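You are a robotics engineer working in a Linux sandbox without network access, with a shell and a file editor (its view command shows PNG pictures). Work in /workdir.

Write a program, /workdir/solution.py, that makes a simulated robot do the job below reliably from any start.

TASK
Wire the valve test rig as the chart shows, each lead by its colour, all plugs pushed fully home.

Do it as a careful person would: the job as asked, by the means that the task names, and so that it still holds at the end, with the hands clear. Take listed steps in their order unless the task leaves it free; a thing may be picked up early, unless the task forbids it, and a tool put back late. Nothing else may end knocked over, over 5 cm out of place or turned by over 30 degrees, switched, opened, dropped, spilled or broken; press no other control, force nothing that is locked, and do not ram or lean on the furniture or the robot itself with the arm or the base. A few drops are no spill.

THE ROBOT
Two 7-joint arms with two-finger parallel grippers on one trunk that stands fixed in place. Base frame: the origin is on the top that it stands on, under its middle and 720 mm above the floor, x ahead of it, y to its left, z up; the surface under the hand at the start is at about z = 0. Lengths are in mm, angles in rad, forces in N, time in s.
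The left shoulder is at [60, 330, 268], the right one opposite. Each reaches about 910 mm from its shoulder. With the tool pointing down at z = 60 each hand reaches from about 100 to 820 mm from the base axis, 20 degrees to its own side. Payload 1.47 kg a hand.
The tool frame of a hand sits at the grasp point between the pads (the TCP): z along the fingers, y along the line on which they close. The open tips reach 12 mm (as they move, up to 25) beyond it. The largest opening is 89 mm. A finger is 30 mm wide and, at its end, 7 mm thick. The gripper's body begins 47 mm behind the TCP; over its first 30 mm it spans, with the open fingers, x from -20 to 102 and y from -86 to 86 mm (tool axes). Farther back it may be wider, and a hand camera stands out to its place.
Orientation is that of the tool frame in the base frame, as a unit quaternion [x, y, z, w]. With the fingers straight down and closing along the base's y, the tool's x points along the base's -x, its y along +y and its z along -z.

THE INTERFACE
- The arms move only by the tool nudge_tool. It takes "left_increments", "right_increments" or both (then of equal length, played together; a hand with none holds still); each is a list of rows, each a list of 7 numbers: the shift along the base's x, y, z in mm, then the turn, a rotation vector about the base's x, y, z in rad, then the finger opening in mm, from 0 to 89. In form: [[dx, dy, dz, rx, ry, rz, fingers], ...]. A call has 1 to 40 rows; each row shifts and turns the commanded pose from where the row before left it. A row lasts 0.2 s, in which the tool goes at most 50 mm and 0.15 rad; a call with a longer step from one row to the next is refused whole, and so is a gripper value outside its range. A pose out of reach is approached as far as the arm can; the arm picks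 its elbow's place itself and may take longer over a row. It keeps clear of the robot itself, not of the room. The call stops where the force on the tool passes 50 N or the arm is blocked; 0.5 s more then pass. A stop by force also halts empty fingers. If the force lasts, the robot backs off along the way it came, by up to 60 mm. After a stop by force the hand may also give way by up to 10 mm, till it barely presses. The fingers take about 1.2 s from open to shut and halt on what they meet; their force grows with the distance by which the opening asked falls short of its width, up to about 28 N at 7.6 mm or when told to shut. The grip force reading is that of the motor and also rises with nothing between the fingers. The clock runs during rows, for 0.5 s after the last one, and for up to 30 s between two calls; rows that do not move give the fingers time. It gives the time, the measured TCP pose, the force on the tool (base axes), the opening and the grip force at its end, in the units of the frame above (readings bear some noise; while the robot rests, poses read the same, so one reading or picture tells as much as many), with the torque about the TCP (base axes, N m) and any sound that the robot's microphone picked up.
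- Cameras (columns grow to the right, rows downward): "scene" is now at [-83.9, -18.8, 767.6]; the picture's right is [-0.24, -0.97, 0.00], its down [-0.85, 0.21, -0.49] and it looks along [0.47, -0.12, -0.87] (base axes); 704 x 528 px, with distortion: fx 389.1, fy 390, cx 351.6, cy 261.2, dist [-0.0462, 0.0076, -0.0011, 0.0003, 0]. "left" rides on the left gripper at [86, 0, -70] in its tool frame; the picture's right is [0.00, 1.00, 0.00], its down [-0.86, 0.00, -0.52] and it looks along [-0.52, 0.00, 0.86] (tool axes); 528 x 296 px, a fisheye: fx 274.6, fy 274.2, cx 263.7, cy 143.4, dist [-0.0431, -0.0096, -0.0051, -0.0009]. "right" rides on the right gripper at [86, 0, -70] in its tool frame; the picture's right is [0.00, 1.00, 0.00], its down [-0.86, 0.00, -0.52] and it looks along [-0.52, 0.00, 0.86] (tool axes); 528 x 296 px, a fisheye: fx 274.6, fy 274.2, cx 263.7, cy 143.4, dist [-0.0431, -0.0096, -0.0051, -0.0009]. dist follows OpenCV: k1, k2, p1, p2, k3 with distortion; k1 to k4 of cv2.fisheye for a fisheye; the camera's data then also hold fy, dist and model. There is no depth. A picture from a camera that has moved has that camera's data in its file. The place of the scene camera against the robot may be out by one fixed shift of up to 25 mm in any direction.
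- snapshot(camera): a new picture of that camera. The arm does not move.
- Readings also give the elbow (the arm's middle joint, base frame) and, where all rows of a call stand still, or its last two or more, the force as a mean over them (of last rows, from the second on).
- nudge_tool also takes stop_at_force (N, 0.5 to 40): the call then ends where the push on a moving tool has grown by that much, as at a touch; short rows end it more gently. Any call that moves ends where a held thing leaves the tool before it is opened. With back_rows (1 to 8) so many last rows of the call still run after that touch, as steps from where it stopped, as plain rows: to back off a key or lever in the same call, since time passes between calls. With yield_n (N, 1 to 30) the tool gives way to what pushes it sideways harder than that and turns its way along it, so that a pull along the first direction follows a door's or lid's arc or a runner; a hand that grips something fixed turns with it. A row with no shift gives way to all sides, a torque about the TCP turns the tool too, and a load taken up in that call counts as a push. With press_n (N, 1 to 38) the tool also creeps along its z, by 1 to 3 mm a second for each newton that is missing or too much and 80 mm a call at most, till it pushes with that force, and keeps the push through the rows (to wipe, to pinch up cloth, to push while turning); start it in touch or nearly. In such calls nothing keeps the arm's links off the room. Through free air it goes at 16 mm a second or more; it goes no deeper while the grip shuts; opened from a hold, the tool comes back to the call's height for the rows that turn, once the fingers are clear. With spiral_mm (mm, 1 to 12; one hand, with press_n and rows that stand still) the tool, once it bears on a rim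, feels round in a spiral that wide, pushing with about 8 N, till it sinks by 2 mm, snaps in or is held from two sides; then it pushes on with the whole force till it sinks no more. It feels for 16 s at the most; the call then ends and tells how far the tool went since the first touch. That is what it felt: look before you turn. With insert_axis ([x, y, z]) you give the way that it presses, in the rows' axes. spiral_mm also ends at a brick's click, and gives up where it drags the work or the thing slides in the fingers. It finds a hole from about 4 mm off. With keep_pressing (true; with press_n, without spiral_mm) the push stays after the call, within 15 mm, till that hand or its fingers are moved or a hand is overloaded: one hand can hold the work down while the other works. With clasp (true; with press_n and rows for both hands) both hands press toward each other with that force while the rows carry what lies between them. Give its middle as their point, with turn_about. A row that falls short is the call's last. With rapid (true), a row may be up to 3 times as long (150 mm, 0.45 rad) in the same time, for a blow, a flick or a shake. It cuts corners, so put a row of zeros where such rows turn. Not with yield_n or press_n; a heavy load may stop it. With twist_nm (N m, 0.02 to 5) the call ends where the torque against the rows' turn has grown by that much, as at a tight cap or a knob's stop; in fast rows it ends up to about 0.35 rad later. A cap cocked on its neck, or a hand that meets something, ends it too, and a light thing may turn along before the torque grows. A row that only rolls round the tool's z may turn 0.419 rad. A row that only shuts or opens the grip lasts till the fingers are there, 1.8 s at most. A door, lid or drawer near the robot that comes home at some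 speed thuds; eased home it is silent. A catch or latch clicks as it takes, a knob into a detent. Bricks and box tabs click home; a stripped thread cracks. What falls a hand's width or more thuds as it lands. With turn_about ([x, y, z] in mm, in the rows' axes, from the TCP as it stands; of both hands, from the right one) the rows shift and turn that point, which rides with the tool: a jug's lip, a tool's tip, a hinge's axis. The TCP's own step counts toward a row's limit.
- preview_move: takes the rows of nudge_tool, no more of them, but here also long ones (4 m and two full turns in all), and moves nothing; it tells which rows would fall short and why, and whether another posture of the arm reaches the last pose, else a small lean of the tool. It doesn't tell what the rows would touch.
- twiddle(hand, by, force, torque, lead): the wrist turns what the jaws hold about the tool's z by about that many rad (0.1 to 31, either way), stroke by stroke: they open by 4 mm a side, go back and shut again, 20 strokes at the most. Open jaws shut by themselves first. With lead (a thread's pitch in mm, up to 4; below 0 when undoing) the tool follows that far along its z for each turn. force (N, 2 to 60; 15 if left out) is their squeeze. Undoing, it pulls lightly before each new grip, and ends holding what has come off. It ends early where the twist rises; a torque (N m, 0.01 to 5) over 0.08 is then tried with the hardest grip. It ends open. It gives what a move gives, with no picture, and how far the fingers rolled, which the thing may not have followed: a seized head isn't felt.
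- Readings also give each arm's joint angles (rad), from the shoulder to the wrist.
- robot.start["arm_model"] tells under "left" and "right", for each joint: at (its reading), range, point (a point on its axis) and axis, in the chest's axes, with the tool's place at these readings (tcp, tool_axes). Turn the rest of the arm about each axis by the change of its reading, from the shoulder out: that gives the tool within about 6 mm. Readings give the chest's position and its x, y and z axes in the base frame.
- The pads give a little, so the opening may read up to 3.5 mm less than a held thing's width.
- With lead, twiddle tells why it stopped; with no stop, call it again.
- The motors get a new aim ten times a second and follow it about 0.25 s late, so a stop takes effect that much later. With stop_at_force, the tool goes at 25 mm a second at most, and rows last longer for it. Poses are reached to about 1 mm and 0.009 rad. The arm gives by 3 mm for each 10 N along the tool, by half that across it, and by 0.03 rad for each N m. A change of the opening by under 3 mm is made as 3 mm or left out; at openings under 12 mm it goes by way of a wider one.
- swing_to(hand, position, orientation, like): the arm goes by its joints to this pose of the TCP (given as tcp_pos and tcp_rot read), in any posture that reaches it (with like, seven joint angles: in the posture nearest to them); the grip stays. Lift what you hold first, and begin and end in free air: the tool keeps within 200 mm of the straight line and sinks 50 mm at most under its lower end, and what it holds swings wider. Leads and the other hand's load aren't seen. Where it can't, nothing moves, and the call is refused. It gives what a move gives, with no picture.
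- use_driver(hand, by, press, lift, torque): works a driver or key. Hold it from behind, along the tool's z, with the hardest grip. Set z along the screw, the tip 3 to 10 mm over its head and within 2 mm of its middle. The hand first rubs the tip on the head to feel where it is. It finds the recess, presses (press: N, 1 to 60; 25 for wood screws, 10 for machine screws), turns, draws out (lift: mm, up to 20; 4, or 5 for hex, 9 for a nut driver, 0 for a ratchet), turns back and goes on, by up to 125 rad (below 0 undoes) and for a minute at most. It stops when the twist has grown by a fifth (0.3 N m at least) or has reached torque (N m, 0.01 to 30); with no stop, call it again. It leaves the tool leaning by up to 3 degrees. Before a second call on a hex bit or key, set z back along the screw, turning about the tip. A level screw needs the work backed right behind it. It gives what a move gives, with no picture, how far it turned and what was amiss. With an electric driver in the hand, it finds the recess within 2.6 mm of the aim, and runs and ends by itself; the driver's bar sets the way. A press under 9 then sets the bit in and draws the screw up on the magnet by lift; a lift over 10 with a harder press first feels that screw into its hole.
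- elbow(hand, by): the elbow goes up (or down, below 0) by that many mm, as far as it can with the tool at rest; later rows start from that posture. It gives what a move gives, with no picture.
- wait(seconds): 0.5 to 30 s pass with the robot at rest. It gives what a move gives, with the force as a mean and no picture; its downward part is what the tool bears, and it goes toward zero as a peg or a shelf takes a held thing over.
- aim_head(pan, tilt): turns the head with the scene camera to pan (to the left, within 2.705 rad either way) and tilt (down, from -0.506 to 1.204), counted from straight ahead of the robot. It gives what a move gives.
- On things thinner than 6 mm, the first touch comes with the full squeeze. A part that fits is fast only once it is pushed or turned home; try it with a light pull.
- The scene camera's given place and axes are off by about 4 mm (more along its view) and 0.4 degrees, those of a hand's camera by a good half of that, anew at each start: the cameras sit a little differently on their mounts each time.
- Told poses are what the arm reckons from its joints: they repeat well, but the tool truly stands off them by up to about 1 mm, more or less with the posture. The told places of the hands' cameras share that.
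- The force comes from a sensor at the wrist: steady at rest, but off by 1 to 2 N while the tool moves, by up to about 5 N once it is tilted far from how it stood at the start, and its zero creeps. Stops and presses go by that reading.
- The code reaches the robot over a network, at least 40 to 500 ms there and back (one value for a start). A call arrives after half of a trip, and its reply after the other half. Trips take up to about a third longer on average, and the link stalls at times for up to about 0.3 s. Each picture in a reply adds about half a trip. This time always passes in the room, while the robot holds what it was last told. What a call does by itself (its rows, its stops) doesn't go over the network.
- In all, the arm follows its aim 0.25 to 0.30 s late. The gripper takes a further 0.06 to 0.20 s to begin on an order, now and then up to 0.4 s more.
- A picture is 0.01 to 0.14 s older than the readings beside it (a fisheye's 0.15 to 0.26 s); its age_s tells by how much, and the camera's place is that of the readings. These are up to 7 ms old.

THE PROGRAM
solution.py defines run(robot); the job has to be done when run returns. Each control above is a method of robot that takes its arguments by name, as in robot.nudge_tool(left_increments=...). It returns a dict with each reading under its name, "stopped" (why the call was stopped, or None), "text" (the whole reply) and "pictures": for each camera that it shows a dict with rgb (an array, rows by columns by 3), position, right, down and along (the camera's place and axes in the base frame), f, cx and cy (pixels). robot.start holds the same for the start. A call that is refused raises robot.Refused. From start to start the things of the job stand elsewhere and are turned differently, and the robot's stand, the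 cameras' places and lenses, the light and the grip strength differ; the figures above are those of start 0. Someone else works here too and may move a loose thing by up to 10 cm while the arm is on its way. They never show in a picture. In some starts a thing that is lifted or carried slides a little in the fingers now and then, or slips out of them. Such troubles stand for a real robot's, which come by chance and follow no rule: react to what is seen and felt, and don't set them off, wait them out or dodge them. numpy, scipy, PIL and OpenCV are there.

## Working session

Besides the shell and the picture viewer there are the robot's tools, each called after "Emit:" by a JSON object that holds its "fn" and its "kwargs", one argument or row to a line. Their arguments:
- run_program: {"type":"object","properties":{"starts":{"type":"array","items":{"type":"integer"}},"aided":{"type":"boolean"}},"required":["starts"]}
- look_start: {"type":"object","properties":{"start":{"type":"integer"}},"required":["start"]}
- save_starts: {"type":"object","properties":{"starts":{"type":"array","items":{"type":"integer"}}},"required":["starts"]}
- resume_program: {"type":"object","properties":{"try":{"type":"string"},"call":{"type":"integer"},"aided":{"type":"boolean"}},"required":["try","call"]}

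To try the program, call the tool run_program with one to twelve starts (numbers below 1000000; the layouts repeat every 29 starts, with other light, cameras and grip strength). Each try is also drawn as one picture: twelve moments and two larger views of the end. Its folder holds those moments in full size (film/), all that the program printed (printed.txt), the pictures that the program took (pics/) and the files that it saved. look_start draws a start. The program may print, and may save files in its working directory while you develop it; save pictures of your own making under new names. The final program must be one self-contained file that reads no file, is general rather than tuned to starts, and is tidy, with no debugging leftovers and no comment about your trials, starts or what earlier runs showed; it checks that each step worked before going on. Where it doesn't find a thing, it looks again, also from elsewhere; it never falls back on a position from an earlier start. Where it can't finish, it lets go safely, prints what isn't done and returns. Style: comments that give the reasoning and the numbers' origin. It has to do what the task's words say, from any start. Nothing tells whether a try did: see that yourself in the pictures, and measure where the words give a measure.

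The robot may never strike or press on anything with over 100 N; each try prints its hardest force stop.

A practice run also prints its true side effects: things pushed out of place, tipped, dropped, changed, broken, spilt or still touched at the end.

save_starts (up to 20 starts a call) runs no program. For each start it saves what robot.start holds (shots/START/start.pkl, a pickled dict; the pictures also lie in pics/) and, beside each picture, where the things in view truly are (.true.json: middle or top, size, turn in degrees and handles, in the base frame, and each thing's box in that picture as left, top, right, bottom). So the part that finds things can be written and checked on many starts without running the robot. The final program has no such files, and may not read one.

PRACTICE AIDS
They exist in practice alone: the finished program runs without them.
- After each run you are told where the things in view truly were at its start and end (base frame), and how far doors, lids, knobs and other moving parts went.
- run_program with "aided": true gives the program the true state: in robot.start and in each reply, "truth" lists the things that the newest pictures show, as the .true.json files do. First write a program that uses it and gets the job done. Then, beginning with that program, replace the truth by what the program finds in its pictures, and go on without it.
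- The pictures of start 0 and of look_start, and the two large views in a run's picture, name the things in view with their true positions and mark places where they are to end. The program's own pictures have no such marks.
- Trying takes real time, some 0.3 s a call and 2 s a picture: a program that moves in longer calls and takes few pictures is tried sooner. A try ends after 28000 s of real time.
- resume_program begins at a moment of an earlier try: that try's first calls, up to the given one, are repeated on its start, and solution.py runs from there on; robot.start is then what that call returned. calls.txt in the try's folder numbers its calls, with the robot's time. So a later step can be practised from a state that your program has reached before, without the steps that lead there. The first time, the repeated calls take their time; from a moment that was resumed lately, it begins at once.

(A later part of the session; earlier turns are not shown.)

```bash
cd /workdir; cat src/g_arm.py src/z_debug.py
```

```text
# -------------------------------------------------------------------------------- an arm

class Setback(Exception):
    """A step did not work. The job goes on from a new look at the table."""


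class NoRoom(Setback):
    """A plug cannot be handled where it lies."""


class Arm:
    """An arm with its gripper and camera, and its latest readings."""

    def __init__(self, robot, hand):
        self.robot, self.hand, self.side = robot, hand, SIDE[hand]
        self.read(robot.start)
        self.mount = np.zeros(3)            # correction of the camera's place
        self.aim_error = np.zeros(3)        # how far off it found the sockets so far
        self.grip = 89.0                    # the opening asked
        self.home = self.joints             # where it rests while the other arm works
        self.trail = []                     # the postures that it swung from since it left home
        self.taken_at = 0                   # the trail's length when it last gripped something

    def read(self, reply):
        self.tcp, self.force, self.moment, self.joints = (
            vec(*reply[f"{self.hand}_{name}"]) for name in ("tcp_pos", "force", "moment", "joint angles"))
        self.axes = Rotation.from_quat(reply[self.hand + "_tcp_rot"]).as_matrix()
        self.opening, self.stopped = reply[self.hand + "_opening"], reply.get("stopped") or ""
        self.heard = str(reply.get("heard"))

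    def bearing(self, point):
        x, y, _ = point - shoulder(self.hand)
        return np.arctan2(y, x)

    @property
    def pose(self):
        yaw, roll, tilt = Rotation.from_matrix(self.axes * (-1, 1, -1)).as_euler("ZXY")
        return np.r_[self.tcp, yaw, -tilt, roll]

    @property
    def loaded(self):
        """Whether the fingers were told to shut and something keeps them apart."""
        return self.grip == SHUT and self.opening > 1.5

    def nudge(self, shift=(0, 0, 0), spin=(0, 0, 0), step=25.0, still=0, **options):
        """Shifts and turns the commanded pose in rows of about step mm."""
        count = min(int(max(np.linalg.norm(shift) / step, np.linalg.norm(spin) / 0.12)) + 1, 36)
        row = (np.r_[shift, spin] / count).tolist()
        rows = [row + [self.grip]] * count + [[0.0] * 6 + [self.grip]] * still
        self.read(self.robot.nudge_tool(**{self.hand + "_increments": rows}, **options))
        if self.stopped and not options:
            raise Setback(f"the {self.hand} arm was {self.stopped}")

    def spin_to(self, pose):
        return Rotation.from_matrix(tool_axes(*pose[3:]) @ self.axes.T).as_rotvec()

    def go(self, pose, **options):
        self.nudge(pose[:3] - self.tcp, self.spin_to(pose), **options)

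    def set_grip(self, opening):
        if opening != self.grip:
            self.grip = opening
            self.nudge()

    def swing(self, joints, wary=True):
        """Goes straight by its joints, in parts short enough for the robot to keep to them."""
        parts = int(abs((joints - self.joints) * (1, 1, 1, 1, 1, 1, 0.6)).max() / 0.8) + 1
        for part in np.linspace(self.joints, joints, parts + 1)[1:]:
            tcp, axes = (rows[0] for rows in forward(self.hand, part)[2:])
            force = np.linalg.norm(self.force)
            self.trail.append(self.joints)
            try:
                self.read(self.robot.swing_to(
                    hand=self.hand, position=tcp.tolist(), like=part.tolist(),
                    orientation=Rotation.from_matrix(axes).as_quat().tolist()))
            except self.robot.Refused:
                self.trail.pop()
                raise Setback(f"the {self.hand} arm cannot go that way") from None
            # A lead that trails freely pulls with less than 2 N.
            if (self.stopped or np.linalg.norm(self.tcp - tcp) > 15
                    or wary and self.loaded and np.linalg.norm(self.force) > force + 5):
                raise Setback(f"the {self.hand} arm was held up")

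    def retrace(self, length):
        """Goes back the way it came, till its trail is that short."""
        while len(self.trail) > length:
            before = self.trail[:-1]
            try:
                self.swing(self.trail[-1], wary=False)
            finally:
                self.trail = before

    def view(self, picture):
        return View(picture, self.mount, (self.tcp, self.axes, self.opening))

    def look(self):
        """A picture from the hand, after a pause: it is older than the readings that place it."""
        self.nudge()
        return self.view(self.robot.snapshot(camera=self.hand)["pictures"][self.hand])


# ---- development only: a logging wrapper
import pickle as _pk, sys as _sys, traceback as _tb
np.set_printoptions(precision=1, suppress=True, linewidth=220)
_LOG = open('log.txt', 'w')
_print = print
def log(*a): _print(*a, file=_LOG, flush=True)
def print(*a): _print(*a); log('PRINT', *a)
class _Proxy:
    def __init__(s, robot):
        s._r, s.start, s.Refused, s.n, s.meta, s.last, s.job, s.states = robot, robot.start, robot.Refused, 0, [], robot.start, None, {}
    def __getattr__(s, name):
        def call(**kw):
            f = _sys._getframe(1); who = []
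            while f and len(who) < 2:
                if isinstance(f.f_locals.get('self'), Job): who.append(f.f_code.co_name); s.job = f.f_locals['self']
                f = f.f_back
            who = '<'.join(who); s.n += 1
            try: r = getattr(s._r, name)(**kw)
            except s.Refused as e:
                s.n -= 1; log(s.n, who, name, 'REFUSED', str(e)[:150]); raise
            if name == 'snapshot':
                c = kw['camera']; p = r['pictures'][c]
                s.meta.append(dict(n=s.n, who=who, cam=c, pic={k: v for k, v in p.items() if k != 'rgb'}, truth=r.get('truth'),
                                   r={k: v for k, v in s.last.items() if k.startswith(c)}))
                log(s.n, who, 'snap', c); return r
            s.last = r
            h = kw.get('hand') or ('left' if 'left_increments' in kw else 'right')
            opts = ''.join(f' {k[:4]}' for k in kw if k in ('stop_at_force', 'spiral_mm'))
            rows = kw.get(h + '_increments'); cmd = np.sum(rows, 0)[:3] if rows else ''
            e = Rotation.from_matrix(Rotation.from_quat(r[h + '_tcp_rot']).as_matrix() * (-1, 1, -1)).as_euler('ZXY', degrees=True)
            q = vec(*r[h + '_joint angles']); o = HANDS[h == 'left']; gap = ''
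            if s.job and s.job.rig: gap = 'gap %.0f q4 %.2f q7 %.2f' % (arm_gap(s.job.rig, h, q, vec(*r[o + '_joint angles']))[0], q[3], q[6]) + ' Q ' + ','.join('%.2f' % v for v in q)
            log(s.n, f"t{r['time']:.0f}", who, h[0], name[:5] + opts, cmd, '->', np.array(r[h + '_tcp_pos']), e, 'F', np.array(r[h + '_force']),
                'M', np.round(100 * np.array(r[h + '_moment'])).astype(int), 'op', r[h + '_opening'], 'g', r[h + '_grasp_force'], gap, 'HEARD ' + str(r['heard']) if r.get('heard') else '', (r.get('stopped') or '')[:90])
            return r
        return call
def _state(job):
    return dict(rig=(*job.rig.origin[:2], job.rig.yaw), scene=job.scene_mount, left=job.arms[0].mount, right=job.arms[1].mount,
                aim=[a.aim_error.copy() for a in job.arms], home=[a.home.copy() for a in job.arms], ends=[{k: (list(v) if k == 'tried' else v if k != 'plug' or v is None else (v.colour, v.centre, v.axis, v.fit)) for k, v in vars(e).items() if k != 'mate'} for e in job.ends])
def _restore(job, st):
    job.rig, job.scene_mount = Rig(*st['rig']), st['scene']
    for a, e, q in zip(job.arms, st['aim'], st['home']): a.mount, a.aim_error, a.grip, a.home = st[a.hand], e.copy(), OPEN, q
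    for e, d in zip(job.ends, st['ends']):
        vars(e).update(d); e.plug = d['plug'] and Plug(*d['plug'])
    job.rig.boxes = np.array([*FIXTURES, *(e.box for e in job.ends if e.seated)])
_run, _survey, _prepare = run, Job.survey, Job.prepare
def _s(job, *a, **k):
    n = job.robot.n; job.robot.states[n] = _state(job)
    _survey(job, *a, **k)
    log('SURVEY', n, *[f"{e.name.replace('VALVE ', 'V').replace(' ', '')}:" + ('none' if not e.loose else '(%.0f,%.0f,%.0f|%.2f)' % (*job.rig.from_base(e.plug.centre)[:2], np.degrees(e.plug.yaw), e.plug.fit)) for e in job.to_do()])
def _wrap(name):
    inner = getattr(Job, name)
    def outer(job, end, arm, *a, **k):
        log('DO', job.robot.n, name, arm.hand, end.name, 'socket', job.rig.socket(end.name), 'aim', arm.aim_error, *[np.r_[job.rig.from_base(p[:3]), np.degrees(p[3:])] for p in a if isinstance(p, np.ndarray)]); return inner(job, end, arm, *a, **k)
    setattr(Job, name, outer)
for _n in ('connect', 'tow', 'press'): _wrap(_n)
def _p(job):
    if 'RESUME' in globals(): _restore(job, _pk.loads(RESUME))
    else: _prepare(job)
    log('RIG', job.rig.origin, np.degrees(job.rig.yaw), job.scene_mount, [a.mount for a in job.arms])
    job.robot.info = _state(job)
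Job.survey, Job.prepare = _s, _p
def run(robot):
    p = _Proxy(robot); p.info = None
    try: _run(p)
    except Exception: log(_tb.format_exc()); _print("CRASH", _tb.format_exc()[-150:])
    finally: _pk.dump(dict(meta=p.meta, info=p.info, states=p.states), open('meta.pkl', 'wb'))
```

```bash
cd /workdir; cat src/h_job.py
```

```text
# -------------------------------------------------------------------------------- the job

ROUNDS = 36                 # twelve plugs, and twice as many moves to spare
HOVER = 75.0                # lift over the grip for looking and carrying
LOW = 25.0                  # lift for a last look; the fingertips pass over other leads here
ASTRIDE = 9.5               # an opening that passes a plug's cone but not its body
SHOULDER = 25.0             # this far back from their grip, the fingers' front meets the body's rear
# A socket's mouth draws in a pin from 2 mm off, so probes 3 mm apart leave no gap.
PROBES = 3.0 * np.array([(0, 0, 0), (0, 1, 0), (0, -1, 0), (0, 0.5, 0.87), (0, -0.5, 0.87),
                         (0, 0.5, -0.87), (0, -0.5, -0.87)])
ROLLS = np.radians((0, -15, 15))    # the plugs are round, so the hand may lean sideways
# Ways to pinch a cable, as the hand's tilt and its skew to the cable. Leaning as far as its
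# camera allows and turned toward the panel, the hand gets to within 30 mm of it.
PINCHES = [(0.1, 0.0), (0.56, 0.0)] + [(0.56, way * skew) for skew in (0.3, 0.5, 0.7, 0.9) for way in (1, -1)]


def socket_tilt(name):
    """The hand leans back from the panel, more where a syringe stands over the socket."""
    return np.radians(14 if name in ("VALVE A HEAT", "VALVE B DRIVE") else 10)


def hovering(grip):
    """The way down to a grip."""
    return [moved(grip, HOVER * Z), moved(grip, LOW * Z), grip]


class Job:
    def __init__(self, robot):
        self.robot = robot
        self.arms = [Arm(robot, hand) for hand in HANDS]
        self.rig, self.scene_mount, self.table = None, np.zeros(3), None
        self.ends = []
        for socket, port in CHART:
            a, b = End(socket, False), End(port, True)
            a.mate, b.mate = b, a
            self.ends += [a, b]

    # ---- getting about

    def other(self, arm):
        return self.arms[arm is self.arms[0]]

    def plan(self, arm, waypoints, start=None, finish=None):
        """Postures for the steps along a route, or None if the hand or the arm has no room."""
        poses = steps(waypoints)
        if any(hand_gap(self.rig, pose) < -1 for pose in poses[start is not None:]):
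            return None
        return plan_postures(self.rig, arm.hand, poses, self.other(arm).home, start, finish)

    def travel(self, arm, waypoints, then=()):
        """Swings through the waypoints, in postures from which those in then can be reached."""
        here = arm.pose
        here[3] = waypoints[0][3] + wrap(here[3] - waypoints[0][3])
        chain = self.plan(arm, [here, *waypoints, *then], start=arm.joints)
        if chain is None:
            raise Setback(f"no way on for the {arm.hand} arm")
        for joints in chain[1:len(steps([here, *waypoints]))]:
            arm.swing(joints)

    def lane(self, pose, distance):
        """The pose, drawn back to at least this distance from the panel."""
        return moved(pose, -max(0, self.rig.from_base(pose[:3])[0] + distance) * self.rig.inward)

    def ways_up(self, arm, pose):
        """Routes from a pose up into free air: back from the panel, straight up, or away from the
        arm's own column."""
        def lifted(height):
            return np.r_[pose[:2], max(pose[2], height), pose[3:]]

        first = [lifted(103)] if pose[2] < 90 else []
        return [first + [top] for top in (self.lane(lifted(190), 110), lifted(250),
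                                          moved(lifted(200), 90 * heading(arm.bearing(pose[:3]))))]

    def way_in(self, arm, poses):
        """Postures that lead the parked arm to the first of some poses so that it can go on
        through the rest, or None."""
        if self.plan(arm, poses[::-1]):
            for way in self.ways_up(arm, poses[0]):
                chain = self.plan(arm, poses[::-1] + way, finish=arm.home)
                if chain:
                    return chain[::-1][:len(steps(poses[:1] + way))]
        return None

    def approach(self, arm, poses):
        way = self.way_in(arm, poses)
        if way is None:
            raise NoRoom(f"no way in for the {arm.hand} arm")
        for joints in way:
            arm.swing(joints)

    def park(self, arm):
        """Takes the arm home: by a planned way if there is one, else back the way it came."""
        here = arm.pose
        for way in [[]] + self.ways_up(arm, here):
            chain = self.plan(arm, [here] + way, start=arm.joints, finish=arm.home)
            if chain:
                for joints in chain[1:]:
                    arm.swing(joints)
                break
        else:
            arm.retrace(0)
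        if abs(arm.joints - arm.home).max() > 0.03:
            arm.swing(arm.home)
        arm.trail = []

    def settle_in(self, arm):
        """Gives an arm its home, high beside the rig: out of the other's way, looking down on
        the leads."""
        place = vec(280, self.rig.origin[1] + 400 * arm.side, 450)
        pose = (*place, arm.bearing(place) + 0.45 * arm.side, -0.35, 0)
        options, cost = rate_postures(self.rig, arm.hand, pose, tuple(self.other(arm).home))
        if not len(options):
            raise Setback(f"no place for the {arm.hand} arm to wait")
        arm.home = options[(cost + 0.3 * ((options - arm.joints) ** 2).sum(1)).argmin()]
        self.park(arm)

    # ---- looking

    def scene_view(self):
        return View(self.robot.snapshot(camera="scene")["pictures"]["scene"], self.scene_mount)

    def look_from(self, arm, poses):
        """A list with the view from the first of some poses that the arm can reach."""
        for pose in poses:
            if self.way_in(arm, [pose]):
                self.approach(arm, [pose])
                view = arm.look()
                self.park(arm)
                return [view]
        return []

    def prepare(self):
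        """Finds the rig, parks the arms, and calibrates the cameras and the sockets' place."""
        start = self.robot.start["pictures"]
        finger_views = {arm: [arm.view(start[arm.hand])] for arm in self.arms}
        self.rig = find_rig([View(start["scene"])])
        for pan in (0.0, -0.4, 0.4):
            if self.rig is None:
                self.robot.aim_head(pan=pan, tilt=1.0)
                self.rig = find_rig([self.scene_view()])
        if self.rig is None:
            raise Setback("the rig is not in sight")
        for arm in sorted(self.arms, key=lambda arm: arm.side * (self.rig.origin - arm.tcp)[1]):
            self.settle_in(arm)
        self.robot.aim_head(pan=0.0, tilt=1.15)
        for arm in self.arms:
            finger_views[arm].append(arm.look())
            arm.mount = calibrate_mount(finger_views[arm])
        views = [arm.view(finger_views[arm][-1].picture) for arm in self.arms]
        self.rig = find_rig(views, self.rig) or self.rig

        # Near the fingers, where they are calibrated, the hand cameras are good to 0.5 mm.
        views = []
        for arm in self.arms:
            views += self.look_from(arm, [
                np.r_[self.rig.to_base([-65, place * arm.side, 85]), self.rig.yaw, 0.2, 0]
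                for place in (145, 90, 0, -90)])
            arm.set_grip(OPEN)
        self.rig = find_rig(views, self.rig) or self.rig
        self.scene_mount = scene_mount(self.scene_view().picture, self.rig)

    def survey(self, more_views=()):
        views = [self.scene_view()] + [arm.look() for arm in self.arms] + list(more_views)
        self.table = Table(self.rig, views)
        for colour in RADIUS:
            match_plugs(self.table, [end for end in self.ends if end.colour == colour])
        for end in self.ends:
            if end.seated:      # from afar, only a plug that has gone altogether shows
                fit = seat_fit(self.rig, views[:3], end)[0]
                end.usual_fit = end.usual_fit or fit
                end.doubtful |= fit < min(0.6 * end.usual_fit, 0.28)

    def inspect(self):
        """Looks at the seated plugs from close by, a unit or half the controller at a time, and
        doubts those that are not seen flush with the panel."""
        for low, high in ((150, 350), (0, 150), (-150, 0), (-350, -150)):
            ends = [end for end in self.ends if end.seated and low < end.place < high]
            place = self.rig.to_base([-45, (low + high) / 2, 150])
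            views = []
            for arm in sorted(self.arms, key=lambda arm: -arm.side * place[1]):
                if ends and not views:
                    views = self.look_from(arm, [np.r_[place, self.rig.yaw + turned, 0.3, 0]
                                                 for turned in (0, 0.4, -0.4)])
            for end in ends:
                fit, out = seat_fit(self.rig, views, end) if views else (0, 0)
                log('INSPECT', self.robot.n, end.name, '%.2f %.1f' % (fit, out))
                end.doubtful = (fit < 0.3 or out > 3) and False

    def look_around(self):
        """Nearer views: of both ends of the rig, of its middle, and beside the mast."""
        views = []
        for arm in self.arms:
            for place in (self.rig.to_base([-100, 400 * arm.side, 250]),
                          self.rig.to_base([-120, 160 * arm.side, 230]), vec(230, 110 * arm.side, 230)):
                views += self.look_from(arm, [np.r_[place, arm.bearing(place) + turned * arm.side, -0.3, 0]
                                              for turned in (0.4, 1.0, -0.4)])
        return views

    # ---- choosing

    def seat_pose(self, arm, end, roll, held=None):
        """The hand's pose with the plug home. held is the body's middle in the tool frame, if it
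        is in the hand already."""
        angles = (self.rig.yaw, socket_tilt(end.name), roll)
        if held is None:
            held = CORNER + (GRIP_BACK * X + RADIUS[end.colour] * Z) @ tool_axes(0, angles[1])
        home = self.rig.socket(end.name) - BODY / 2 * self.rig.inward + arm.aim_error
        return np.r_[home - tool_axes(*angles) @ held, angles]

    def before_socket(self, end, seat):
        """The way in to a seat: from above the neighbouring plugs, with the pin 16 mm from the panel."""
        front = moved(seat, -(PIN[end.colour] + 16) * self.rig.inward)
        return [moved(front, 35 * Z), front, seat]

    def carry_routes(self, end, grip, seat):
        """Routes from a grip to a seat that keep the hand off the rig and the cable slack."""
        lifted, final = moved(grip, HOVER * Z), self.before_socket(end, seat)
        for distance, share in grid((100, 150, 70), (0.5, 0.25, 0)):
            route = [lifted, self.lane(lifted + share * (final[0] - lifted), distance),
                     self.lane(final[0], min(distance, 100)), final[0]]
            poses = steps(route)
            span = [np.linalg.norm(fingertips(pose) - end.mate.plug.tail)
                    for pose in [grip] + poses] if end.mate.seated else [0]
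            if (max(span) < max(CABLE_SPAN, span[0] + 8)
                    and all(hand_gap(self.rig, pose) > 3 for pose in poses)):
                yield route + final[1:]

    def grips(self, end, plug, looped=False):
        """Ways to pick up a plug and plug it in, best first: arm, grip and the hand's roll at the
        socket. The plug is turned the short way from how its lead runs, unless it is looped."""
        grip = plug.grip(np.sign(end.place) * (0.6 if end.at_port else -0.6), socket_tilt(end.name))
        grip[3] -= 2 * np.pi * looped * np.sign(grip[3])
        if hand_gap(self.rig, grip) < 3:
            return
        leftward = grip[3] + self.rig.socket(end.name)[1] / 400
        arms = [arm for arm in sorted(self.arms, key=lambda arm: -arm.side * leftward)
                if self.plan(arm, hovering(grip))]
        for roll in ROLLS:
            for arm in arms:
                seat = self.seat_pose(arm, end, roll)
                if self.plan(arm, self.before_socket(end, seat)) and any(
                        self.way_in(arm, hovering(grip) + route)
                        for route in islice(self.carry_routes(end, grip, seat), 4)):
                    yield arm, grip, roll

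    def pinches(self, stretch):
        """Ways to pinch a stretch of cable, best first: arm and grip. If it is pinched askew, the
        plug had better trail behind the hand, where it is turned away from the panel."""
        found = []
        for way, arm in product((np.pi, 0), self.arms):
            for rank, (tilt, skew) in enumerate(PINCHES):
                grip = stretch.grip(stretch.yaw + way + skew, tilt)
                if hand_gap(self.rig, grip, stretch.opening(grip)) > 4 and self.way_in(arm, hovering(grip)):
                    found.append((abs(skew) * (100 if way else 150) + 20 * (rank > 0), arm, grip))
                    break
        return sorted(found, key=lambda entry: entry[0])

    def tows(self, end):
        """Ways to pinch a plug's cable and draw the plug to a free place where it can be taken:
        arm, grip, the stretch of cable, and the pose that lays it down."""
        plug, mate, table = end.plug, end.mate, self.table
        course = table.course(plug, mate.plug.tail if mate.plug else self.rig.socket(mate.name))
        arc = np.r_[0, np.linalg.norm(np.diff(course, axis=0), axis=1).cumsum()]
        room = table.room(plug, course)
        shifts = grid(np.arange(-232, 233, 16), np.arange(-232, 233, 16), [0])
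        pull = np.linalg.norm(shifts, axis=1)
        ideas = []
        for back in (20, 38, 58, 80, 105, 135, 170, 210):
            front, centre, rear = course[np.searchsorted(arc, back + vec(-14, 0, 14)).clip(0, len(arc) - 1)]
            if (back > arc[-1] - 60 or room[table.index(np.array([front, centre, rear]))].min() < 16
                    or table.cover(end.colour)[table.index(centre)] < 0.3):
                continue
            stretch = Stretch(end.colour, centre, unit(front - rear))
            pinches = self.pinches(stretch)
            if not pinches:
                continue
            # A trailing thing swings in behind the pull along a tractrix. If the hand turns by as
            # much, the plug ends there however stiff its cable is. A short trail follows any turn.
            trail = (plug.centre - centre) * (1, 1, 0)
            askew = wrap(np.arctan2(trail[1], trail[0]) - np.arctan2(-shifts[:, 1], -shifts[:, 0]))
            swung = 2 * np.arctan(np.tan(askew / 2) * np.exp(-pull / np.linalg.norm(trail))) - askew
            for share in (1, 0.5, 0) if back < 60 else (1,):
                goals, turns = centre + shifts, turn(Z, share * swung)
                rests, axes = goals + turns @ trail, turns @ plug.axis
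                free = np.min([room[table.index(points)] + spare for points, spare in (
                    (goals, 6), (rests - 14 * axes, 0), (rests, 0),
                    (rests + (BODY / 2 + PIN[end.colour]) * axes, 12))], 0)
                fine = (free > 24) & (pull > 25) & ((abs(askew) < 2.2) | (back < 60))
                fine &= np.minimum(self.rig.gap(rests), column_gap(rests)) > 40
                if mate.seated:
                    fine &= np.linalg.norm(goals - mate.plug.tail, axis=1) < max(
                        CABLE_SPAN - back, np.linalg.norm(centre - mate.plug.tail))
                cost = (pull + 0.6 * back + 30 * abs(share * swung) + pinches[0][0]
                        - 3 * np.minimum(free, 40))
                ideas += [(cost[k], stretch, pinches, goals[k], share * swung[k], rests[k], axes[k])
                          for k in np.flatnonzero(fine)]

        useless = []        # resting places from which the plug could not be plugged in
        for _, stretch, pinches, goal, turned, *rest in sorted(ideas, key=lambda idea: idea[0]):
            rest = Plug(end.colour, *rest)
            if len(useless) > 20:
                return
            if hand_gap(self.rig, rest.grip(0, socket_tilt(end.name))) < 18 or any(
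                    np.linalg.norm(rest.centre - other.centre) < 35 and rest.axis @ other.axis > 0.95
                    for other in useless):
                continue
            if not any(self.grips(end, rest)):
                useless.append(rest)
                continue
            for _, arm, grip in pinches:
                # The hand ends along the cable, so that little of the bend springs back.
                yaw = grip[3] + wrap(2 * (stretch.yaw - grip[3])) / 2 + turned
                drop = Stretch(end.colour, goal, heading(yaw)).grip(yaw, grip[4])
                if hand_gap(self.rig, drop) > 5 and self.way_in(arm, hovering(grip) + self.tow_route(grip, drop)):
                    yield arm, grip, stretch, drop

    def tow_route(self, grip, drop):
        """The hand draws away first, and turns where it has more room."""
        halfway = np.r_[(grip[:3] + drop[:3]) / 2, grip[3:]]
        return [moved(pose, LOW * Z) for pose in (grip, halfway, drop)] + [drop]

    def to_do(self):
        """Open ends in the order of work. The controller's sockets are filled from the outside
        in and the ports from the inside out, so that no cable hangs before an empty socket."""
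        return sorted((end for end in self.ends if not end.seated), key=lambda end: (
            len(end.tried) // 3, end.at_port, abs(end.place) * (1 if end.at_port else -1)))

    def moves(self):
        """What can be done next, best first: action, end, arm, grip, the action's other arguments."""
        for end, roll, arm in product(self.ends, ROLLS, self.arms):
            seat = self.seat_pose(arm, end, roll)
            if end.doubtful and self.way_in(arm, self.before_socket(end, seat)):
                yield self.press, end, arm, seat
        ends = [end for end in self.to_do() if end.loose]
        for end in ends:
            if not end.awkward:
                yield from ((self.connect, end, *way) for way in self.grips(end, end.plug))
            yield from ((self.tow, end, *way) for way in self.tows(end))
        for looped, end in product((False, True), ends):
            yield from ((self.connect, end, *way) for way in self.grips(end, end.plug, looped))

    def next_move(self):
        """The best move that does not begin with a grip which has failed twice."""
        for move in self.moves():
            end, grip = move[1], move[3]
            if sum(np.linalg.norm((grip - old)[:3]) < 8 and abs(wrap(grip[3] - old[3])) < 0.3
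                   for old in end.tried) < 2:
                return move
        return None

    # ---- doing

    def touch_down(self, arm, pose):
        """Lowers the fingertips until they touch, and tells how far above the pose that was."""
        arm.go(moved(pose, -4 * Z), step=2, stop_at_force=3)
        return arm.tcp[2] - pose[2]

    def take(self, arm, piece, grip, then, wary=False):
        """Grips a piece of a lead that lies on the table, in a posture from which the poses in
        then can be reached. Returns the piece and the grip as the close views gave them."""
        arm.set_grip(piece.opening(grip))
        self.approach(arm, hovering(grip) + then)
        for reach in (27, 9):
            view = arm.look()
            piece = piece.find_again(view, reach)
            if piece is None:
                raise Setback("the lead is not where it was seen")
            grip = piece.grip(*grip[3:5])
            if hand_gap(self.rig, grip) < -1 or wary and reach > 9 and piece.hemmed_in(view):
                raise NoRoom("no room for the fingers")
            if reach > 9:
                self.travel(arm, [moved(grip, LOW * Z)], [grip] + then)
        arm.go(moved(grip, 18 * Z), step=3, stop_at_force=4)
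        if self.touch_down(arm, grip) > 2.5:
            raise NoRoom("a finger came down on something")
        opening = arm.grip
        arm.set_grip(SHUT)
        arm.taken_at = len(arm.trail)
        if not piece.fills(arm.opening):
            arm.set_grip(opening)
            raise NoRoom("the fingers did not take hold cleanly")
        return piece, grip

    def lift(self, arm, piece):
        arm.nudge(LOW * Z, step=8, stop_at_force=8)
        if arm.stopped or not piece.fills(arm.opening):
            raise Setback("the lead did not come up")

    def tow(self, end, arm, grip, stretch, drop):
        """Draws a plug along by its cable."""
        stretch, grip = self.take(arm, stretch, grip, self.tow_route(grip, drop))
        self.lift(arm, stretch)
        self.travel(arm, self.tow_route(grip, drop)[1:-1], [drop])
        if not stretch.fills(arm.opening):
            raise Setback("the cable slipped out")
        self.touch_down(arm, moved(drop, 6 * Z))
        arm.set_grip(stretch.opening(drop))

    def push(self, arm, seat, pin):
        """Pushes the held plug toward its seat. Tells how deep its pin got, and whether it
        snapped home. The push bends the wrist, and a plug pushed askew jams: so each step gives
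        way to the side force and turns the hand straight again, and a plug that sticks is rocked
        about the socket's mouth. Nose up comes first, since a lead that lay across something is
        gripped nose down."""
        inward, across, rest = self.rig.inward, self.rig.axes[:, 1], arm.force
        mouth = fingertips(seat) + (GRIP_BACK + BODY / 2) * inward + 7 * Z
        rocks = list(np.radians((2.5, 2.5, 2.5, -4, -3.5, -2.5, 2.5)))
        aim, spun, goal, since_snap, stuck = arm.tcp.copy(), np.zeros(3), seat.copy(), -1, False
        for count in range(40):
            push = (rest - arm.force) @ inward
            depth = pin + (fingertips(arm.pose) - fingertips(seat)) @ inward
            since_snap += since_snap >= 0 or (count > 0 and "snap" in arm.heard)
            # The catch takes up to 2 mm before the end, so two steps follow the snap. The pads
            # slip from about 35 N on.
            if since_snap == 2 or push > (34 if depth > 1.7 else 11) or depth > pin + 4:
                break
            stuck |= push > 27
            rock = rocks.pop(0) if stuck and rocks and since_snap < 0 else 0.0
            ahead = np.clip((27 - push) / 2, -1, 2.7) if rock else 2.7 if count else 5.0
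            shift = (ahead * inward + 0.3 * (arm.force - rest + push * inward)
                     + rock * np.cross(arm.tcp - mouth, across))
            spin = 0.6 * arm.spin_to(goal)
            aim, spun, goal[4] = aim + shift, spun + spin, goal[4] + rock
            arm.nudge(shift, spin - rock * across, still=2)
        arm.nudge(arm.tcp - aim, -spun, still=2)
        return depth, since_snap >= 0

    def shove(self, arm, seat):
        """Pushes a plug that hangs in its socket from behind, with the fingers astride its cone,
        where they cannot slip. Its tail droops, so they lift it until it runs straight. Tells
        how far from home they ended; below zero they met nothing."""
        inward, home = self.rig.inward, moved(seat, -SHOULDER * self.rig.inward)
        for force in (24, 40):
            arm.go(moved(home, -10 * inward), step=6, stop_at_force=8)
            arm.set_grip(ASTRIDE)
            rest, aim, spun = arm.force, arm.tcp.copy(), np.zeros(3)
            for _ in range(30):
                push, short = (rest - arm.force) @ inward, (home[:3] - arm.tcp) @ inward
                if short < -5 or short < 2.3 and push > 20 or arm.tcp[2] > seat[2] + 3.5:
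                    break
                shift = np.clip((force - push) / 2, -2, 2.7) * inward + (push > force - 8) * Z
                spin = 0.6 * arm.spin_to(seat)
                aim, spun = aim + shift, spun + spin
                arm.nudge(shift, spin, still=2)
            arm.nudge(arm.tcp - aim - 2 * inward, -spun)
            if short < 2.3:
                break
        arm.set_grip(OPEN)
        return short

    def insert(self, arm, end, seat):
        """Feels the pin into its socket, pushes the plug home and lets go. Otherwise the hand
        ends with the plug where it began."""
        inward, pin = self.rig.inward, PIN[end.colour]
        front = moved(seat, -(pin + 15) * inward)
        arm.go(front, step=12)
        arm.go(moved(seat, -(pin + 6) * inward), step=3, stop_at_force=5)
        for probe in PROBES if not arm.stopped else ():
            arm.go(moved(seat, self.rig.axes @ probe - (pin + 3.5) * inward), still=2)
            depth, home = self.push(arm, seat, pin)
            if home:
                arm.aim_error += 0.5 * np.clip(fingertips(arm.pose) - fingertips(seat), -2, 2)
                arm.set_grip(OPEN)
                return
            if depth > max(pin - 7, 3.5):       # deep enough to hang there by itself
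                arm.set_grip(OPEN)
                short = self.shove(arm, self.seat_pose(arm, end, seat[5]))
                if abs(short) < 2.3:
                    return
                arm.go(moved(seat, -max(short, 0) * inward), step=6, stop_at_force=8)
                arm.set_grip(SHUT)
            if depth > 1.7:
                break
            arm.nudge(-3 * inward)
        arm.go(front, step=4)
        arm.nudge(35 * Z, step=12)
        raise Setback("the plug did not go into its socket")

    def mark(self, end, seated):
        end.seated, end.loose, end.doubtful, end.usual_fit = seated, False, False, None
        end.plug = Plug(end.colour, self.rig.socket(end.name) - BODY / 2 * self.rig.inward, self.rig.inward)
        self.rig.boxes = np.array([*FIXTURES, *(end.box for end in self.ends if end.seated)])

    def connect(self, end, arm, grip, roll):
        """Picks up a loose plug and plugs it in."""
        route = next(route for route in self.carry_routes(end, grip, self.seat_pose(arm, end, roll))
                     if self.way_in(arm, hovering(grip) + route))
        end.plug, grip = self.take(arm, end.plug, grip, route, wary=not end.awkward)
        seat = self.seat_pose(arm, end, roll, (end.plug.centre - arm.tcp) @ arm.axes * (1, 0, 1))
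        arm.look()
        self.lift(arm, end.plug)
        self.travel(arm, [moved(grip, HOVER * Z)] + route[1:-2], self.before_socket(end, seat))
        arm.look()
        if not end.plug.fills(arm.opening):
            raise Setback("the plug slipped out")
        self.insert(arm, end, seat)
        self.mark(end, True)
        arm.nudge(LOW * Z, step=12)

    def press(self, end, arm, seat):
        """Feels whether a plug that looks amiss is home, and pushes it there."""
        end.doubtful = False
        behind = moved(seat, -(SHOULDER + 10) * self.rig.inward)
        self.approach(arm, [moved(behind, 35 * Z), behind, moved(seat, -SHOULDER * self.rig.inward)])
        arm.go(behind, step=5, stop_at_force=6)
        short = self.shove(arm, seat) if not arm.stopped else np.inf
        arm.nudge(35 * Z, step=12)
        if short >= 2.3:
            raise Setback("the plug does not go fully home")
        self.mark(end, short > -5)

    def let_go(self, arm):
        """Puts what the hand still holds back where it came from, and parks the arm."""
        if arm.loaded:
            arm.retrace(arm.taken_at)
            self.touch_down(arm, grip_pose(fingertips(arm.pose), *arm.pose[3:]))
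        if arm.grip == SHUT:
            arm.set_grip(OPEN)
        if fingertips(arm.pose)[2] < LOW - 5:
            arm.nudge(LOW * Z, step=12)
        self.park(arm)

    def work(self):
        inspected = False
        for _ in range(ROUNDS):
            self.survey()
            move = self.next_move()
            if move is None and self.to_do():
                self.survey(self.look_around())
                move = self.next_move()
            if move is None and not inspected:
                self.inspect()
                move, inspected = self.next_move(), True
            if move is None:
                return
            action, end, arm, grip, *arguments = move
            end.tried.append(grip)
            inspected &= action == self.press
            try:
                action(end, arm, grip, *arguments)
            except Setback as setback:
                print(f"{end.name}: {setback}")
                end.awkward |= isinstance(setback, NoRoom)
            self.let_go(arm)


def run(robot):
    job = Job(robot)
    try:
        job.prepare()
        job.work()
    except (Setback, robot.Refused) as reason:
        print("Stopped:", reason)
    missing = [end.name for end in job.to_do()]
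    print("Not plugged in: " + ", ".join(missing) if missing else "All twelve plugs are home.")
```

```bash
cd /workdir; cat src/c_rig.py src/d_plug.py
```

```text
# ------------------------------------------------------------------------------- the rig

# Sockets as (place along the rig from the controller's middle, to the left; lead colour).
SOCKETS = {
    "LIGHT POWER": (315.0, "teal"), "VALVE A DRIVE": (227.5, "black"),
    "VALVE A HEAT": (182.5, "red"), "HEAT A": (112.5, "red"), "LIGHT": (67.5, "teal"),
    "DRIVE A": (22.5, "black"), "HEAT B": (-22.5, "red"), "DRIVE B": (-67.5, "black"),
    "TRIGGER": (-112.5, "yellow"), "VALVE B HEAT": (-182.5, "red"),
    "VALVE B DRIVE": (-227.5, "black"), "CAMERA TRIGGER": (-315.0, "yellow"),
}
# The chart: controller socket, and the unit's port that its lead goes to.
CHART = (("DRIVE A", "VALVE A DRIVE"), ("DRIVE B", "VALVE B DRIVE"), ("HEAT A", "VALVE A HEAT"),
         ("HEAT B", "VALVE B HEAT"), ("LIGHT", "LIGHT POWER"), ("TRIGGER", "CAMERA TRIGGER"))
SOCKET_HEIGHT, DISC_RADIUS = 40.0, 11.0

# Fixed things as boxes (low corner, high corner) in the rig's frame.
FIXTURES = np.array([
    [[-13, -385, 0], [110, 385, 2]],         # base plate, lower than it is: it may be touched
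    [[0, 280, 0], [60, 350, 88]],            # light
    [[0, 158, 0], [60, 252, 122]],           # valve A
    [[22, 168, 0], [50, 240, 190]],          # its syringe and knob
    [[0, -137, 0], [100, 137, 103]],         # controller
    [[0, -252, 0], [60, -158, 122]],         # valve B
    [[22, -242, 0], [50, -170, 190]],        # its syringe and knob
    [[0, -350, 0], [60, -280, 130]],         # camera
    [[110, -215, 0], [300, 215, 500]],       # chart
    [[290, -900, 0], [900, 900, 2000]],      # wall behind
    [[-900, -900, 0], [900, -595, 2000]],    # wall on the right
    [[-300, 640, 0], [300, 1200, 60]],       # work on the next bench
    [[-60, 740, 0], [300, 1200, 400]],       # its chart
], float)
# The scene camera's mast in the base frame: foot, bracket and post.
MAST = np.array([[[-55, -52, 0], [52, 52, 85]], [[-130, -30, 80], [76, 30, 120]],
                 [[-130, -25, 120], [5, 25, 900]]], float)


class Rig:
    """The rig's frame: origin on the table under the middle of the controller's face,
    x into the sockets."""

    def __init__(self, x, y, yaw=0.0):
        self.origin, self.yaw, self.axes = vec(x, y, 0.0), yaw, turn(Z, yaw)
        self.inward = self.axes[:, 0]
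        self.boxes = FIXTURES       # the seated plugs join these

    def to_base(self, points):
        return self.origin + np.asarray(points, float) @ self.axes.T

    def from_base(self, points):
        return (points - self.origin) @ self.axes

    def socket(self, name):
        return self.to_base([0.0, SOCKETS[name][0], SOCKET_HEIGHT])

    def gap(self, points):
        """Distance from points to the nearest fixed thing."""
        return np.minimum(box_distance(self.from_base(points), self.boxes), box_distance(points, MAST))

    def in_sight(self, view, points):
        """False where a fixed thing stands before a point."""
        return ~(behind_boxes(points, view.position, MAST[:2])
                 | behind_boxes(self.from_base(points), self.from_base(view.position), self.boxes))


def disc_contrast(view, places, edge):
    """For rows of (x, y, z, yaw) of the rig: the summed contrast of the eight coloured socket
    discs, between rings that run edge mm inside and outside their rims."""
    angle = np.arange(12) * np.pi / 6
    ring = np.multiply.outer([DISC_RADIUS - edge, DISC_RADIUS + edge],
                             [np.cos(angle), np.sin(angle)]).transpose(1, 0, 2)
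    x, y, z, yaw = places.T[:, :, None, None]
    total = 0
    for offset, colour in SOCKETS.values():
        if colour != "black":
            along = offset + ring[0]
            points = np.stack([x - along * np.sin(yaw), y + along * np.cos(yaw),
                               z + SOCKET_HEIGHT + ring[1]], -1)
            shade = view.shade(colour, points).mean(-1)
            total = total + shade[:, 0] - shade[:, 1]
    return total


def find_rig(views, near=None):
    """The rig that fits the socket discs in these views best, or None if few of them fit."""
    def fit(edge):
        return lambda places: sum(disc_contrast(view, np.insert(places, 2, 0, 1), edge)
                                  for view in views)

    if near is None:
        places = grid(np.arange(300, 520, 5), np.arange(-340, 260, 5), [0])
    else:
        places = grid(*[np.arange(-45, 46, 3)] * 2, [0]) + np.r_[near.origin[:2], near.yaw]
    best, score = climb(fit(4), places[fit(4)(places).argmax()], (2, 2, 0.015), 2)
    if score < 1.8:
        return None
    return Rig(*climb(fit(1.5), best, (1, 1, 0.006))[0])


def scene_mount(picture, rig):
    """The shift of the scene camera's place that puts the socket discs where the rig is."""
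    view = View(picture)

    def fit(edge):
        return lambda places: disc_contrast(view, np.insert(places, 3, rig.yaw, 1), edge)

    places = rig.origin + grid(*[np.arange(-36, 37, 4)] * 3)
    seen = climb(fit(2.5), places[fit(4)(places).argmax()], (2, 2, 2), 3)[0]
    return (rig.origin - seen) @ view.axes


# ------------------------------------------------------------------------------ the plugs

# A plug is a black cone, a round body and a pin; its place is the middle of the body.
CONE, BODY = 10.0, 28.0
RADIUS = {"red": 7.0, "teal": 7.0, "yellow": 7.0, "black": 8.0}
PIN = {"red": 10.0, "teal": 14.0, "yellow": 14.0, "black": 30.0}
CABLE_RADIUS = 3.0
OPEN, SHUT = 24.0, 0.0      # at OPEN the fingers fit between sockets 45 mm apart
CORNER = vec(15.0, 0.0, 24.9)       # the fingertips' rear corner, lowest when the hand leans
GRIP_BACK = 19.5                    # it goes this far behind the body's middle, which leaves
#                                     4 mm of the body before the fingers


def grip_pose(point, yaw, tilt, roll=0.0):
    """The hand's pose with the fingertips' lowest corner on the table at a point."""
    return np.r_[point * (1, 1, 0) - tool_axes(yaw, tilt, roll) @ CORNER, yaw, tilt, roll]


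def fingertips(pose):
    return pose[:3] + tool_axes(*pose[3:]) @ CORNER


class Piece:
    """A round part of a lead that the fingers can take."""

    def __init__(self, colour, centre, axis, fit=1.0):
        self.colour, self.centre, self.axis, self.fit = colour, centre, axis, fit
        self.yaw = np.arctan2(axis[1], axis[0])


class Plug(Piece):
    @property
    def tail(self):
        """Where the cable begins."""
        return self.centre - (BODY / 2 + CONE) * self.axis

    def grip(self, yaw, tilt):
        """The pose that takes it, with the hand turned as nearly to yaw as may be."""
        return grip_pose(self.centre - GRIP_BACK * self.axis, yaw + wrap(self.yaw - yaw), tilt)

    def opening(self, grip):
        return OPEN

    def fills(self, opening):
        return abs(opening - 2 * RADIUS[self.colour]) < 1.5

    def find_again(self, view, reach):
        """The same plug in a close view, or None."""
        shifts = np.arange(-reach, reach + 1, 3)
        near = [seen for seen in find_plugs(view, self.colour, self.centre + grid(shifts, shifts, [0]))
                if seen.axis @ self.axis > 0.8]
        return max(near, default=None,
                   key=lambda seen: seen.fit - np.linalg.norm(seen.centre - self.centre) / 100)

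    def hemmed_in(self, view):
        """Whether a close view shows a lead where a finger comes down, or across the pin."""
        def covered(along, aside):
            points = self.centre * (1, 1, 0) + grid(along, aside, [CABLE_RADIUS]) @ turn(Z, self.yaw).T
            return (np.max([view.shade(colour, points) for colour in RADIUS], 0) > 0.6).sum()

        finger = np.arange(RADIUS[self.colour] + 3.5, 18, 2)
        pin = np.arange(4, BODY / 2 + PIN[self.colour], 2)
        return (covered(np.arange(-19, 4, 2), np.r_[-finger, finger]) > 4
                or all(covered(pin, side * finger[:2]) > 1 for side in (1, -1)))


class Stretch(Piece):
    """As much of a cable as the fingers are wide."""

    def grip(self, yaw, tilt):
        """The pose that takes it. An upright hand has its fingertips' whole edge at the cable, and
        must turn along it. A leaning hand pinches with their corners, and may stand askew."""
        if tilt < 0.3:
            yaw += wrap(2 * (self.yaw - yaw)) / 2
        return grip_pose(self.centre - 1.6 / np.tan(tilt) * heading(yaw), yaw, tilt)

    def opening(self, grip):
        return 17 + 12 * abs(np.sin(grip[3] - self.yaw))

    def fills(self, opening):
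        return 1.5 < opening < 8        # the pads give round something so thin

    def find_again(self, view, reach):
        """The same cable in a close view, or None: its colour in a line, and none beside it."""
        def placed(aside, twist):
            across = np.cross(Z, self.axis)
            return self.centre + np.multiply.outer(aside, across), turn(Z, twist) @ self.axis

        def fit(places):
            centre, axis = placed(*places.T)
            line = centre[:, None] + np.arange(-12, 13, 4)[:, None] * axis[:, None]
            shade = [view.shade(self.colour, line + aside * np.cross(Z, axis)[:, None]).mean(1)
                     for aside in (-5.5, -1.8, 1.8, 5.5)]
            return np.dot([-0.4, 0.5, 0.5, -0.4], shade) - abs(places[:, 0]) / 150

        places = grid(np.arange(-reach, reach + 1), np.arange(-0.5, 0.51, 0.1))
        best, score = climb(fit, places[fit(places).argmax()], (0.4, 0.04), 2)
        return Stretch(self.colour, *placed(*best)) if score > 0.35 else None


def plug_fit(view, colour, centre, axis, edge):
    """How well plugs with these rows of middles and axes fit a view: about 1 where the colour
    fills the body's outline to edge mm from its rim and ends there, with the cable behind."""
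    r, half = RADIUS[colour], BODY / 2
    sight = unit(centre - view.position)
    across = np.cross(axis, sight)
    sine = np.maximum(np.linalg.norm(across, axis=-1, keepdims=True), 0.3)
    across, slant = across / sine, (axis * sight).sum(-1, keepdims=True) / sine

    def shade(along, aside, paint=colour):
        """Mean of a paint over points along the axis, on a line that runs aside of it."""
        along = np.broadcast_to(along, (len(centre), np.shape(along)[-1]))
        return view.shade(paint, (centre + aside * across)[:, None]
                          + along[..., None] * axis[:, None]).mean(1)

    def bulge(aside):
        """Seen at a slant, the body's upper side lies this much farther along the axis."""
        return slant * np.sqrt(r * r - aside * aside)

    span, shoulder_line = np.linspace(-1, 1, 5) * (half - edge / sine), r - 1.3
    inside = np.array([shade(span + bulge(t), t) for t in (edge - r, 0, r - edge)])
    beside = np.mean([shade([-11, -4, 4, 11], t) for t in (-r - edge, r + edge)], 0)
    beyond = np.mean([shade(vec(-1, 1) * (half + abs(bulge(t)) + edge / sine), t)
                      for t in (-shoulder_line, shoulder_line)], 0)
    fit = (inside.mean(0) + inside.min(0)) / 2 - 0.8 * beside - 0.4 * beyond
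    rear, front = (way * (half + np.maximum(way * bulge(0), 0)) for way in (-1, 1))
    cone = np.mean([shade(rear - vec(3, 6), t, "black") - shade(front + vec(3, 6), t, "black")
                    for t in (-2.5, 0, 2.5)], 0)
    cable = shade(-vec(28, 32, 36), 0, colour + " cable")
    pin = half + PIN[colour] * vec(0.35, 0.6, 0.85)
    pin = shade(pin, 0, "metal") - shade(-pin, 0, "metal")
    return 0.7 * fit + 0.1 * (cone + cable + pin)


def find_plugs(view, colour, spots):
    """The plugs of a colour that lie on the table at any of these spots, 3 mm apart."""
    def fit(edge):
        def score(places):
            x, y, yaw = places.T
            return plug_fit(view, colour, np.c_[x, y, 0 * x + RADIUS[colour]],
                            np.c_[np.cos(yaw), np.sin(yaw), 0 * x], edge)
        return score

    spots = spots * (1, 1, 0) + RADIUS[colour] * Z
    spots = spots[view.shade(colour, spots) > 0.5]
    yaws = np.arange(24) * np.pi / 12
    places = np.c_[np.repeat(spots[:, :2], len(yaws), 0), np.tile(yaws, len(spots))]
    scores = fit(2.6)(places) if len(places) else np.zeros(0)
    found = []
    while len(scores) and scores.max() > 0.3:
        place = places[scores.argmax()]
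        scores[np.linalg.norm(places[:, :2] - place[:2], axis=1) < 13] = 0
        edge = np.clip(1.3 * view.pixel_size(np.r_[place[:2], 0]), 1.0, 2.6)
        (x, y, yaw), score = climb(fit(edge), place, (1.2, 1.2, 0.1))
        found.append(Plug(colour, vec(x, y, RADIUS[colour]), heading(yaw), score))
    # A plug has some mat round it, and two fits to the same patch of the picture are one plug.
    kept = []
    for plug in sorted(found, key=lambda plug: -plug.fit):
        sight = unit(plug.centre - view.position)
        ring = plug.centre + 24 * turn(Z, yaws) @ X
        if plug.fit > 0.42 and view.shade("mat", ring).mean() > 0.15 and not any(
                segment_distance(*[np.cross(point - other.centre, sight) for point in
                                   (plug.centre, other.tail, other.centre + 20 * other.axis)]) < 11
                for other in kept):
            kept.append(plug)
    return kept
```

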